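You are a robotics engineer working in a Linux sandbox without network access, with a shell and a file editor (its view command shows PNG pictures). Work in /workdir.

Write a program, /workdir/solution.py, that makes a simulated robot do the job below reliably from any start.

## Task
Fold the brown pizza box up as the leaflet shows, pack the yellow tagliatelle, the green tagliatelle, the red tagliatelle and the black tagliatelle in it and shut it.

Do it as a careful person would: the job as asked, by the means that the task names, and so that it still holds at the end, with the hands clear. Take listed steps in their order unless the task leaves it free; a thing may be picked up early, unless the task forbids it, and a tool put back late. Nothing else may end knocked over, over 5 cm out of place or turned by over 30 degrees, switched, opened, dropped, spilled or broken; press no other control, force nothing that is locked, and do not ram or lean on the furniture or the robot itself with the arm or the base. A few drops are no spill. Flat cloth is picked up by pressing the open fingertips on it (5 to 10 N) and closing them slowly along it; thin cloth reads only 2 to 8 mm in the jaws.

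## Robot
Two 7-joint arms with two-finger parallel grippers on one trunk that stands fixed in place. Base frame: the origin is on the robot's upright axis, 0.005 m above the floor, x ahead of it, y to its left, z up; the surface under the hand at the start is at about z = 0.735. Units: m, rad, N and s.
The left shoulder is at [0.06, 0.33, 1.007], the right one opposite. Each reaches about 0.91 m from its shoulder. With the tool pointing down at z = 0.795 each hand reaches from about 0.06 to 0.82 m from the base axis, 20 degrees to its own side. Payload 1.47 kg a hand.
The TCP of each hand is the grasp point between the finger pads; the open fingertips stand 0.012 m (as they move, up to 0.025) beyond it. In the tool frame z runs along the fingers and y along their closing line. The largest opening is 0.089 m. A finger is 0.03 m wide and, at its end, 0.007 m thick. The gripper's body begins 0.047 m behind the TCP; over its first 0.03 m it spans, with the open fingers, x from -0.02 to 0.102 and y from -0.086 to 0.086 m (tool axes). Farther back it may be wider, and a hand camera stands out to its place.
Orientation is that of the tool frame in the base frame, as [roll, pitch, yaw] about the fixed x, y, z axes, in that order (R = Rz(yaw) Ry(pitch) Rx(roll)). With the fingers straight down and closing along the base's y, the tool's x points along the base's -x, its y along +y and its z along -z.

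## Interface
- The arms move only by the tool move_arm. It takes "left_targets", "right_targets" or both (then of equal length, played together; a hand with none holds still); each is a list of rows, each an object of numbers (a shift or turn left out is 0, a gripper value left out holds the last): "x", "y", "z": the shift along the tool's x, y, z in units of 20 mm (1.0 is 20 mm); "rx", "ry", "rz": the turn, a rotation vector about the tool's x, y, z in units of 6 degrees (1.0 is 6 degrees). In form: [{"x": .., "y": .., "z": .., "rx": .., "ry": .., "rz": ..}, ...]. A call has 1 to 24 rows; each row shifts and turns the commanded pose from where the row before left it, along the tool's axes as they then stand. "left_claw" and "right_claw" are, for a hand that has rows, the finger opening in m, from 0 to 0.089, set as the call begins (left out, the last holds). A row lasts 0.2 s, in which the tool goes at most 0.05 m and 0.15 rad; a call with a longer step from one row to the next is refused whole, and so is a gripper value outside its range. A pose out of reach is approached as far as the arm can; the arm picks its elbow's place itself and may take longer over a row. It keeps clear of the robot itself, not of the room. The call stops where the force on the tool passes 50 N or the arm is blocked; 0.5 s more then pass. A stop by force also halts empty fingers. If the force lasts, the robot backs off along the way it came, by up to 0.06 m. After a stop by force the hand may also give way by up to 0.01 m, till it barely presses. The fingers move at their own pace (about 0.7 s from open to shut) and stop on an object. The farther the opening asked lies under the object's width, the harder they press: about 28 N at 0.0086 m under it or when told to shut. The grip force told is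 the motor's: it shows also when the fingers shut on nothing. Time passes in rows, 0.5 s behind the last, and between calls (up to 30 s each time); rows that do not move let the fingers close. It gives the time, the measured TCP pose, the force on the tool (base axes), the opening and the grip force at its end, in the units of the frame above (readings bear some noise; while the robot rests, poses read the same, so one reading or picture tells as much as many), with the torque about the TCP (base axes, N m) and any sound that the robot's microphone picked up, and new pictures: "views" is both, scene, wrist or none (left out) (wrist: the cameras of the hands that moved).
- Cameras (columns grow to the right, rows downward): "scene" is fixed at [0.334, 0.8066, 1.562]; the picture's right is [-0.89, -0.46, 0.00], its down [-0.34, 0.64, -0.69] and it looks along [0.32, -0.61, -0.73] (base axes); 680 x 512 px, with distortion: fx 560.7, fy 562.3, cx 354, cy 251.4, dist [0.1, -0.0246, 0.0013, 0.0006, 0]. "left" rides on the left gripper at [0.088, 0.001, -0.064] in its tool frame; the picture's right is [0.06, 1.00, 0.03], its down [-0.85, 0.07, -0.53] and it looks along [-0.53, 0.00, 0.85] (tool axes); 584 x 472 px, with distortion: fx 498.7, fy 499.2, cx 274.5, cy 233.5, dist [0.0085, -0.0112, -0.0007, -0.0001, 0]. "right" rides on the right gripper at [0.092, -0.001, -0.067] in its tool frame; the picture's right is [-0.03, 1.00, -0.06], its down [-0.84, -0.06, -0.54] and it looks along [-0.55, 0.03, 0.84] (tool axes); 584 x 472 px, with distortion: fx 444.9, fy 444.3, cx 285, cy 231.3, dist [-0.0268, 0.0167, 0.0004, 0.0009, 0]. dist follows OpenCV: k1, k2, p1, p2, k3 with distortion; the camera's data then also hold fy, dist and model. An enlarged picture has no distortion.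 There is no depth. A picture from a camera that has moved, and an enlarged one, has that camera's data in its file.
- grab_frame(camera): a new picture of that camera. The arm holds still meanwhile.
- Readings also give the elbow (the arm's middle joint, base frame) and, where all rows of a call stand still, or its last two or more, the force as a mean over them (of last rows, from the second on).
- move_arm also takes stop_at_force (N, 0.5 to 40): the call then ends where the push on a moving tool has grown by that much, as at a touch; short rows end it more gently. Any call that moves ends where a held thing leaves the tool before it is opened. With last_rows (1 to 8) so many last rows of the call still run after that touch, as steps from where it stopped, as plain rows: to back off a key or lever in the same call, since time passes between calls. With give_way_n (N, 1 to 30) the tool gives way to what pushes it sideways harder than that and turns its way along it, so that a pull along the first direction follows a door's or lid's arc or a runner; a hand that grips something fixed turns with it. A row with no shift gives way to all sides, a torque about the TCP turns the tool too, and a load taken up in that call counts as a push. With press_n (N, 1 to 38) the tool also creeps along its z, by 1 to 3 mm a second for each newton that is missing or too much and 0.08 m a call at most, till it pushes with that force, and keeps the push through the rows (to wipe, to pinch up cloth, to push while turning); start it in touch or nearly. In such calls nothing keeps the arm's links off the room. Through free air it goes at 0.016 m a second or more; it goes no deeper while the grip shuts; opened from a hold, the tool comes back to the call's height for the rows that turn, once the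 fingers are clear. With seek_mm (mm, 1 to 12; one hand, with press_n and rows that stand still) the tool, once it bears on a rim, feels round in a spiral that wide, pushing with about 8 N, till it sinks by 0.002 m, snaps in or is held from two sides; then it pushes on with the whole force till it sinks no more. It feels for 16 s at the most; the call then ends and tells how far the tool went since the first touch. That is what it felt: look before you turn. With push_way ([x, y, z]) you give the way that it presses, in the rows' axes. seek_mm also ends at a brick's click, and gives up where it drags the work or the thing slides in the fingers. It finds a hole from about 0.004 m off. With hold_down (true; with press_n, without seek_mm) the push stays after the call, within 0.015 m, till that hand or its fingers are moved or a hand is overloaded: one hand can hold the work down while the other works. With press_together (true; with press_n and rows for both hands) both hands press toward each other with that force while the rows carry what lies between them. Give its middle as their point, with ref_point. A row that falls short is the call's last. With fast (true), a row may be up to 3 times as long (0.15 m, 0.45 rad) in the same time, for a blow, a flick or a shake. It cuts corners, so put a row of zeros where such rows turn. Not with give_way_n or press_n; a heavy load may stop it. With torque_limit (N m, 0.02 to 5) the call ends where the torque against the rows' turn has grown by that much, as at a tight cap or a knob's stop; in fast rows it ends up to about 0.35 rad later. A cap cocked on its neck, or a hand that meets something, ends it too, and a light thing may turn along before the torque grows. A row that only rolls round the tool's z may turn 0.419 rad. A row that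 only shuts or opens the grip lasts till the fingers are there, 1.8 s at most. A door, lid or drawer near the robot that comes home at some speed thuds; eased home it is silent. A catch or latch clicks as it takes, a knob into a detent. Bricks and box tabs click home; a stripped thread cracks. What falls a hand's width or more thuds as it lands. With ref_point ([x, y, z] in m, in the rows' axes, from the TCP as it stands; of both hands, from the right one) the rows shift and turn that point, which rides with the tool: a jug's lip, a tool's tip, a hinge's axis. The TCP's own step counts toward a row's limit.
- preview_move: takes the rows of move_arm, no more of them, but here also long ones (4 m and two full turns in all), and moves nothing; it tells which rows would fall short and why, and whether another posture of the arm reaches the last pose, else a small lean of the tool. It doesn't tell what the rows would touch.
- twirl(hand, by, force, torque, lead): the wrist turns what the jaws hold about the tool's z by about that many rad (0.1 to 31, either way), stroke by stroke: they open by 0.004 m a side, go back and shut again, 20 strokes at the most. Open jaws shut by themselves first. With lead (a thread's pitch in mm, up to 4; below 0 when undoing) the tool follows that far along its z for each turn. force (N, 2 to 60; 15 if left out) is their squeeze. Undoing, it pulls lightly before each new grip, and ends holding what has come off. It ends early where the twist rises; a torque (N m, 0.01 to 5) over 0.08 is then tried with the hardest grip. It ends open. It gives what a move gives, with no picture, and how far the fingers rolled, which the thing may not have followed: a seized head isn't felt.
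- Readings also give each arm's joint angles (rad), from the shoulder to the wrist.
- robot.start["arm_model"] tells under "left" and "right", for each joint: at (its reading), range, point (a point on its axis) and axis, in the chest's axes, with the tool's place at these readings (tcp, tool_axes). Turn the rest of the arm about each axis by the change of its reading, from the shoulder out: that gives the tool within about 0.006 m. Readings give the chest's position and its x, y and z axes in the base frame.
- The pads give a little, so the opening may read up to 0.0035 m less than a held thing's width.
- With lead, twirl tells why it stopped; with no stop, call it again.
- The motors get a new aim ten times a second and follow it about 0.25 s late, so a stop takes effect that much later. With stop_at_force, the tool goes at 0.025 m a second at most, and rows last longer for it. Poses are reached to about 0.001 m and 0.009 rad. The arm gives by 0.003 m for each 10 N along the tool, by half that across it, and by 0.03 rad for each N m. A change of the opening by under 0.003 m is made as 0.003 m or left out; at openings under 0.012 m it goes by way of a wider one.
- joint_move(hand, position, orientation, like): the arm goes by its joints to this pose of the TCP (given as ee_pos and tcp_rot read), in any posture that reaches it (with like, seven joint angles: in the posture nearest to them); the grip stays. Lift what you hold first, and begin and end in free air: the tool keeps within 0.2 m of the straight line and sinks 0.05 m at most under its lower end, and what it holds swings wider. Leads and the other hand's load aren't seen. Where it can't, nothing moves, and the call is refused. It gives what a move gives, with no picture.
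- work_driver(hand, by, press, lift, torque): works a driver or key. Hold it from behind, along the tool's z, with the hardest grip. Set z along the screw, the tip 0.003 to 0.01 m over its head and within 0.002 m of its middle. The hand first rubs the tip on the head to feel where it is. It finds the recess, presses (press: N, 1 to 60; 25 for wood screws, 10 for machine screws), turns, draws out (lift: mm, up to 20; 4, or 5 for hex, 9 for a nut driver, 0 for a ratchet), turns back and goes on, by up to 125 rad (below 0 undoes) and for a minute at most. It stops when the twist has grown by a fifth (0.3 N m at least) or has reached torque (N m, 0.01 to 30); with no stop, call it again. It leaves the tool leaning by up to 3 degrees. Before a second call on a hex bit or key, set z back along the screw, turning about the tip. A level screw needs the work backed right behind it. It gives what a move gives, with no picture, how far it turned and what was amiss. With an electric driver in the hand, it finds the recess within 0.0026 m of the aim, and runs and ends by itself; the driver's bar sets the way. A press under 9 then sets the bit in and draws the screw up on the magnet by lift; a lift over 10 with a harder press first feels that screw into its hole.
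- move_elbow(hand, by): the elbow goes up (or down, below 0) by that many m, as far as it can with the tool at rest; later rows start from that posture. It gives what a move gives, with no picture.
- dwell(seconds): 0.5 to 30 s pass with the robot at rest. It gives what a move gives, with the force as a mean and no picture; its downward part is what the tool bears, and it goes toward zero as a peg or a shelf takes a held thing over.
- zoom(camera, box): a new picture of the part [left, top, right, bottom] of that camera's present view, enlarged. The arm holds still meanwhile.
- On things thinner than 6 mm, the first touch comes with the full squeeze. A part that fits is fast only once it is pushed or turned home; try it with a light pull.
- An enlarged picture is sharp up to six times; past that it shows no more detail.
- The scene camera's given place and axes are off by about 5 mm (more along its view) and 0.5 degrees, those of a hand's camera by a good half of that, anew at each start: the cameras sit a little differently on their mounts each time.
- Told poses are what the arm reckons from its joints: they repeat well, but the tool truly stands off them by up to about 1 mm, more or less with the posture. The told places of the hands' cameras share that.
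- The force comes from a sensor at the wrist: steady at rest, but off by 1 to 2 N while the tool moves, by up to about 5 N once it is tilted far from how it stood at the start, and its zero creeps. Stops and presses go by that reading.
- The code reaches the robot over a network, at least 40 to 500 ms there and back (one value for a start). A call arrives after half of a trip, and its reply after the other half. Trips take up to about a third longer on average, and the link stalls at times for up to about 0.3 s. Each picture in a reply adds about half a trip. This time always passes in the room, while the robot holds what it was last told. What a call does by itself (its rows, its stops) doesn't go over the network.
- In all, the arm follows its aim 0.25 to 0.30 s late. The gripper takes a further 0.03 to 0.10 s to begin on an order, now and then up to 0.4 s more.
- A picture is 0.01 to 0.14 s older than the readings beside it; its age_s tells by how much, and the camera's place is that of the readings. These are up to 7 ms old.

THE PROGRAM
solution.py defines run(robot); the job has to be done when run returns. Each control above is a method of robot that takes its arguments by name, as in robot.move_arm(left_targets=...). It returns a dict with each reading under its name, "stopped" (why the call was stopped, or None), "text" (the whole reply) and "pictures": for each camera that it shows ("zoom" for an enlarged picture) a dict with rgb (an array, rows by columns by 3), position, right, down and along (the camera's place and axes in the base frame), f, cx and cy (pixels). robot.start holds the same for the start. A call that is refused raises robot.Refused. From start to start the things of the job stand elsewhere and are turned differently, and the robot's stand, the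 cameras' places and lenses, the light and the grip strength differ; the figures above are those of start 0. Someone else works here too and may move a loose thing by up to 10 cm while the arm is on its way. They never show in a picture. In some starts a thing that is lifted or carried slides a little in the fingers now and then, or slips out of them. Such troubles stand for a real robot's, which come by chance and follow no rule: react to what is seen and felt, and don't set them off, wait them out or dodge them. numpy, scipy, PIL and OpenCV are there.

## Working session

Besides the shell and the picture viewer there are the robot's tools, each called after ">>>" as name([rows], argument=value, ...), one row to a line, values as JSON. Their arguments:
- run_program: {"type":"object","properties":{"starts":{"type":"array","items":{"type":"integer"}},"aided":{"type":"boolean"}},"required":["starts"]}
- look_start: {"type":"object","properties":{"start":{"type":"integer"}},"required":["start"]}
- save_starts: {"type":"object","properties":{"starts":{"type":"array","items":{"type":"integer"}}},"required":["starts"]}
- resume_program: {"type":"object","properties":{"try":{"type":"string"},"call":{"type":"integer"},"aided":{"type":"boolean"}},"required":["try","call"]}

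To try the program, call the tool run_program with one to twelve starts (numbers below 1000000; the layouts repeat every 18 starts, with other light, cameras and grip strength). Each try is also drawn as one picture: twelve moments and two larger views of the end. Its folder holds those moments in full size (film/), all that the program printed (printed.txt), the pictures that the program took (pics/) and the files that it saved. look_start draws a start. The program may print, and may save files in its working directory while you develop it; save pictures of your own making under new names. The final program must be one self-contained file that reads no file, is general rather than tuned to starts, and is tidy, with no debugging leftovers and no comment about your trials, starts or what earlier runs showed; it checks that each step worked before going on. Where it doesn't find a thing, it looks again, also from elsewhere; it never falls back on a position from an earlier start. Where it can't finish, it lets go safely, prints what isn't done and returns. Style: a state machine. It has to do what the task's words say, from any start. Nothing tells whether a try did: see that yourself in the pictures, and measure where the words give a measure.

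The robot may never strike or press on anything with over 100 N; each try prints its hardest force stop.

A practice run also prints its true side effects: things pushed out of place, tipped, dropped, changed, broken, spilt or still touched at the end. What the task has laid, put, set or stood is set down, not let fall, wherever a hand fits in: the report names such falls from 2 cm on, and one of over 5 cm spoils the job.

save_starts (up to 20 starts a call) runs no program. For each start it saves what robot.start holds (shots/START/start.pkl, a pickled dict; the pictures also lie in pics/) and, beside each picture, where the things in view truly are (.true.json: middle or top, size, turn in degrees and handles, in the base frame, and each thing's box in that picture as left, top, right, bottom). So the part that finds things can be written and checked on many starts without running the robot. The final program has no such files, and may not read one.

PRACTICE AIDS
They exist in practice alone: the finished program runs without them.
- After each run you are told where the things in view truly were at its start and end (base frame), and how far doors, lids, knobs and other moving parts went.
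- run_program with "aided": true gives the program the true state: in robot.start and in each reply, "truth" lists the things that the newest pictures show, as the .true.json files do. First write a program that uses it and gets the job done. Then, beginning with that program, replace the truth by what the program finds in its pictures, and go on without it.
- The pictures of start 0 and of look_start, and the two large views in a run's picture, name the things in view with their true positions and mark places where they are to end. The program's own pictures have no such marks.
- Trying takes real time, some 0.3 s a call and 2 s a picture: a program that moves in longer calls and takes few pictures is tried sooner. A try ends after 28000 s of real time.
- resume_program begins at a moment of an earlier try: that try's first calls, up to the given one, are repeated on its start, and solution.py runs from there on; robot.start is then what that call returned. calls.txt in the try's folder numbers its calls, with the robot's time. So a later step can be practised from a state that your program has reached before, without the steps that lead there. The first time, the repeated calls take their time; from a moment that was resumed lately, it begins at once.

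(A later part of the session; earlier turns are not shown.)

View /workdir/tmp/g374.png

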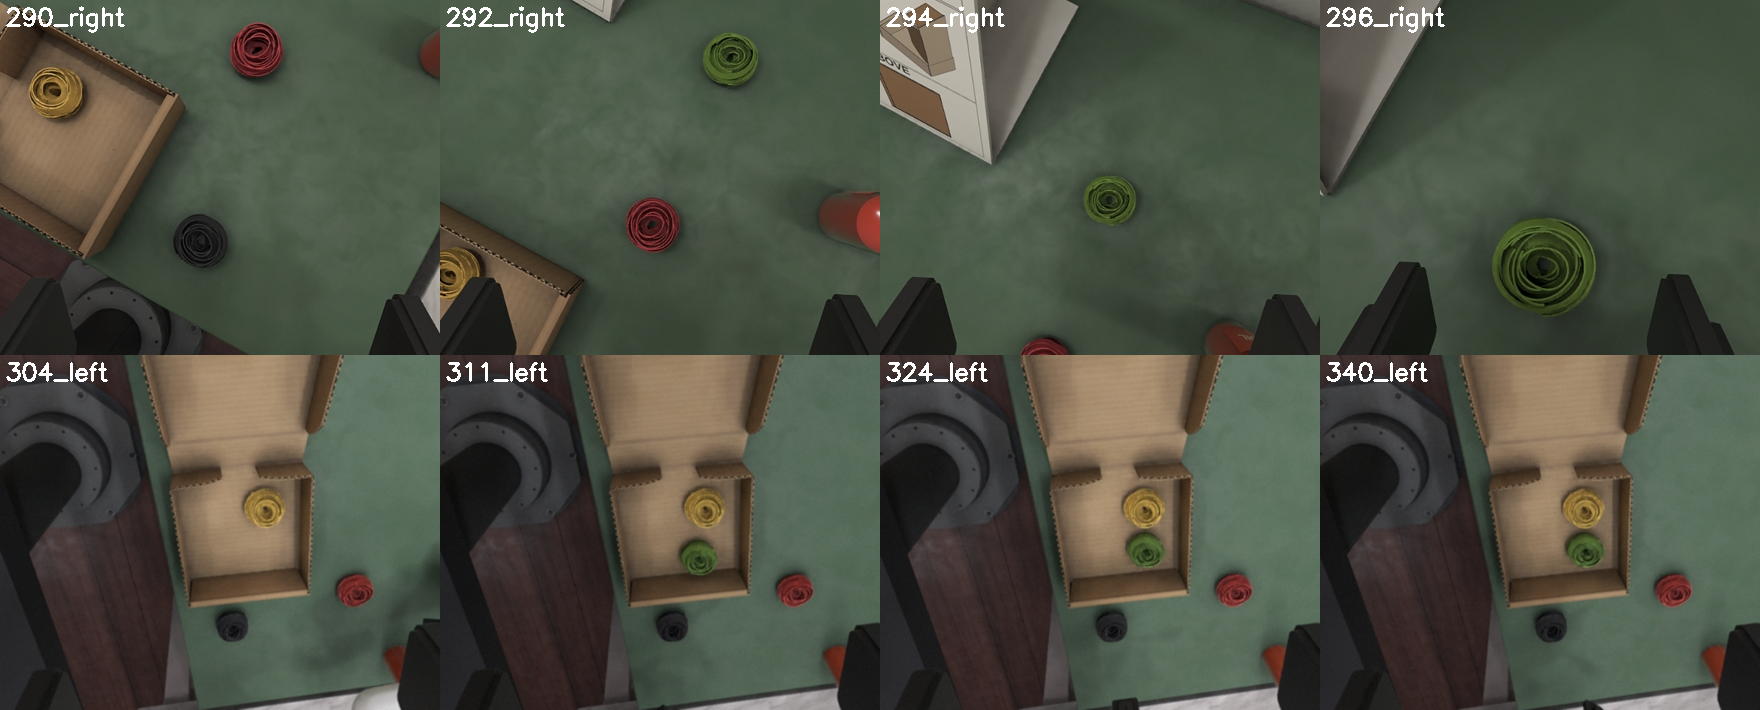

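```bash
cd /workdir && python3 -m py_compile solution.py && echo compiles; cmp solution.py runs/071_start377/solution.py && echo "same as last run"; grep -n -E "^import|^from|open\(|truth|pickle|np\.load|imwrite|\.save\(" solution.py; sed -n 1,25p solution.py
```

```text
compiles
same as last run
6:import re
7:from collections import Counter, namedtuple
8:from contextlib import suppress
9:from functools import partial
11:import cv2
12:import numpy as np
13:from scipy import ndimage
14:from scipy.optimize import least_squares
15:from scipy.spatial.transform import Rotation
"""Fold the pizza box as its leaflet shows, pack the four tagliatelle nests in it and shut it.

Lengths are in millimetres and angles in degrees. The box's frame has its origin on the table under
the middle of the bottom panel, y toward the lid and z up.
"""
import re
from collections import Counter, namedtuple
from contextlib import suppress
from functools import partial

import cv2
import numpy as np
from scipy import ndimage
from scipy.optimize import least_squares
from scipy.spatial.transform import Rotation

X, Y, Z = np.eye(3)


class Failed(Exception):
    """A step that did not work."""


def vec(*values):
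    return np.array(values, float)
```

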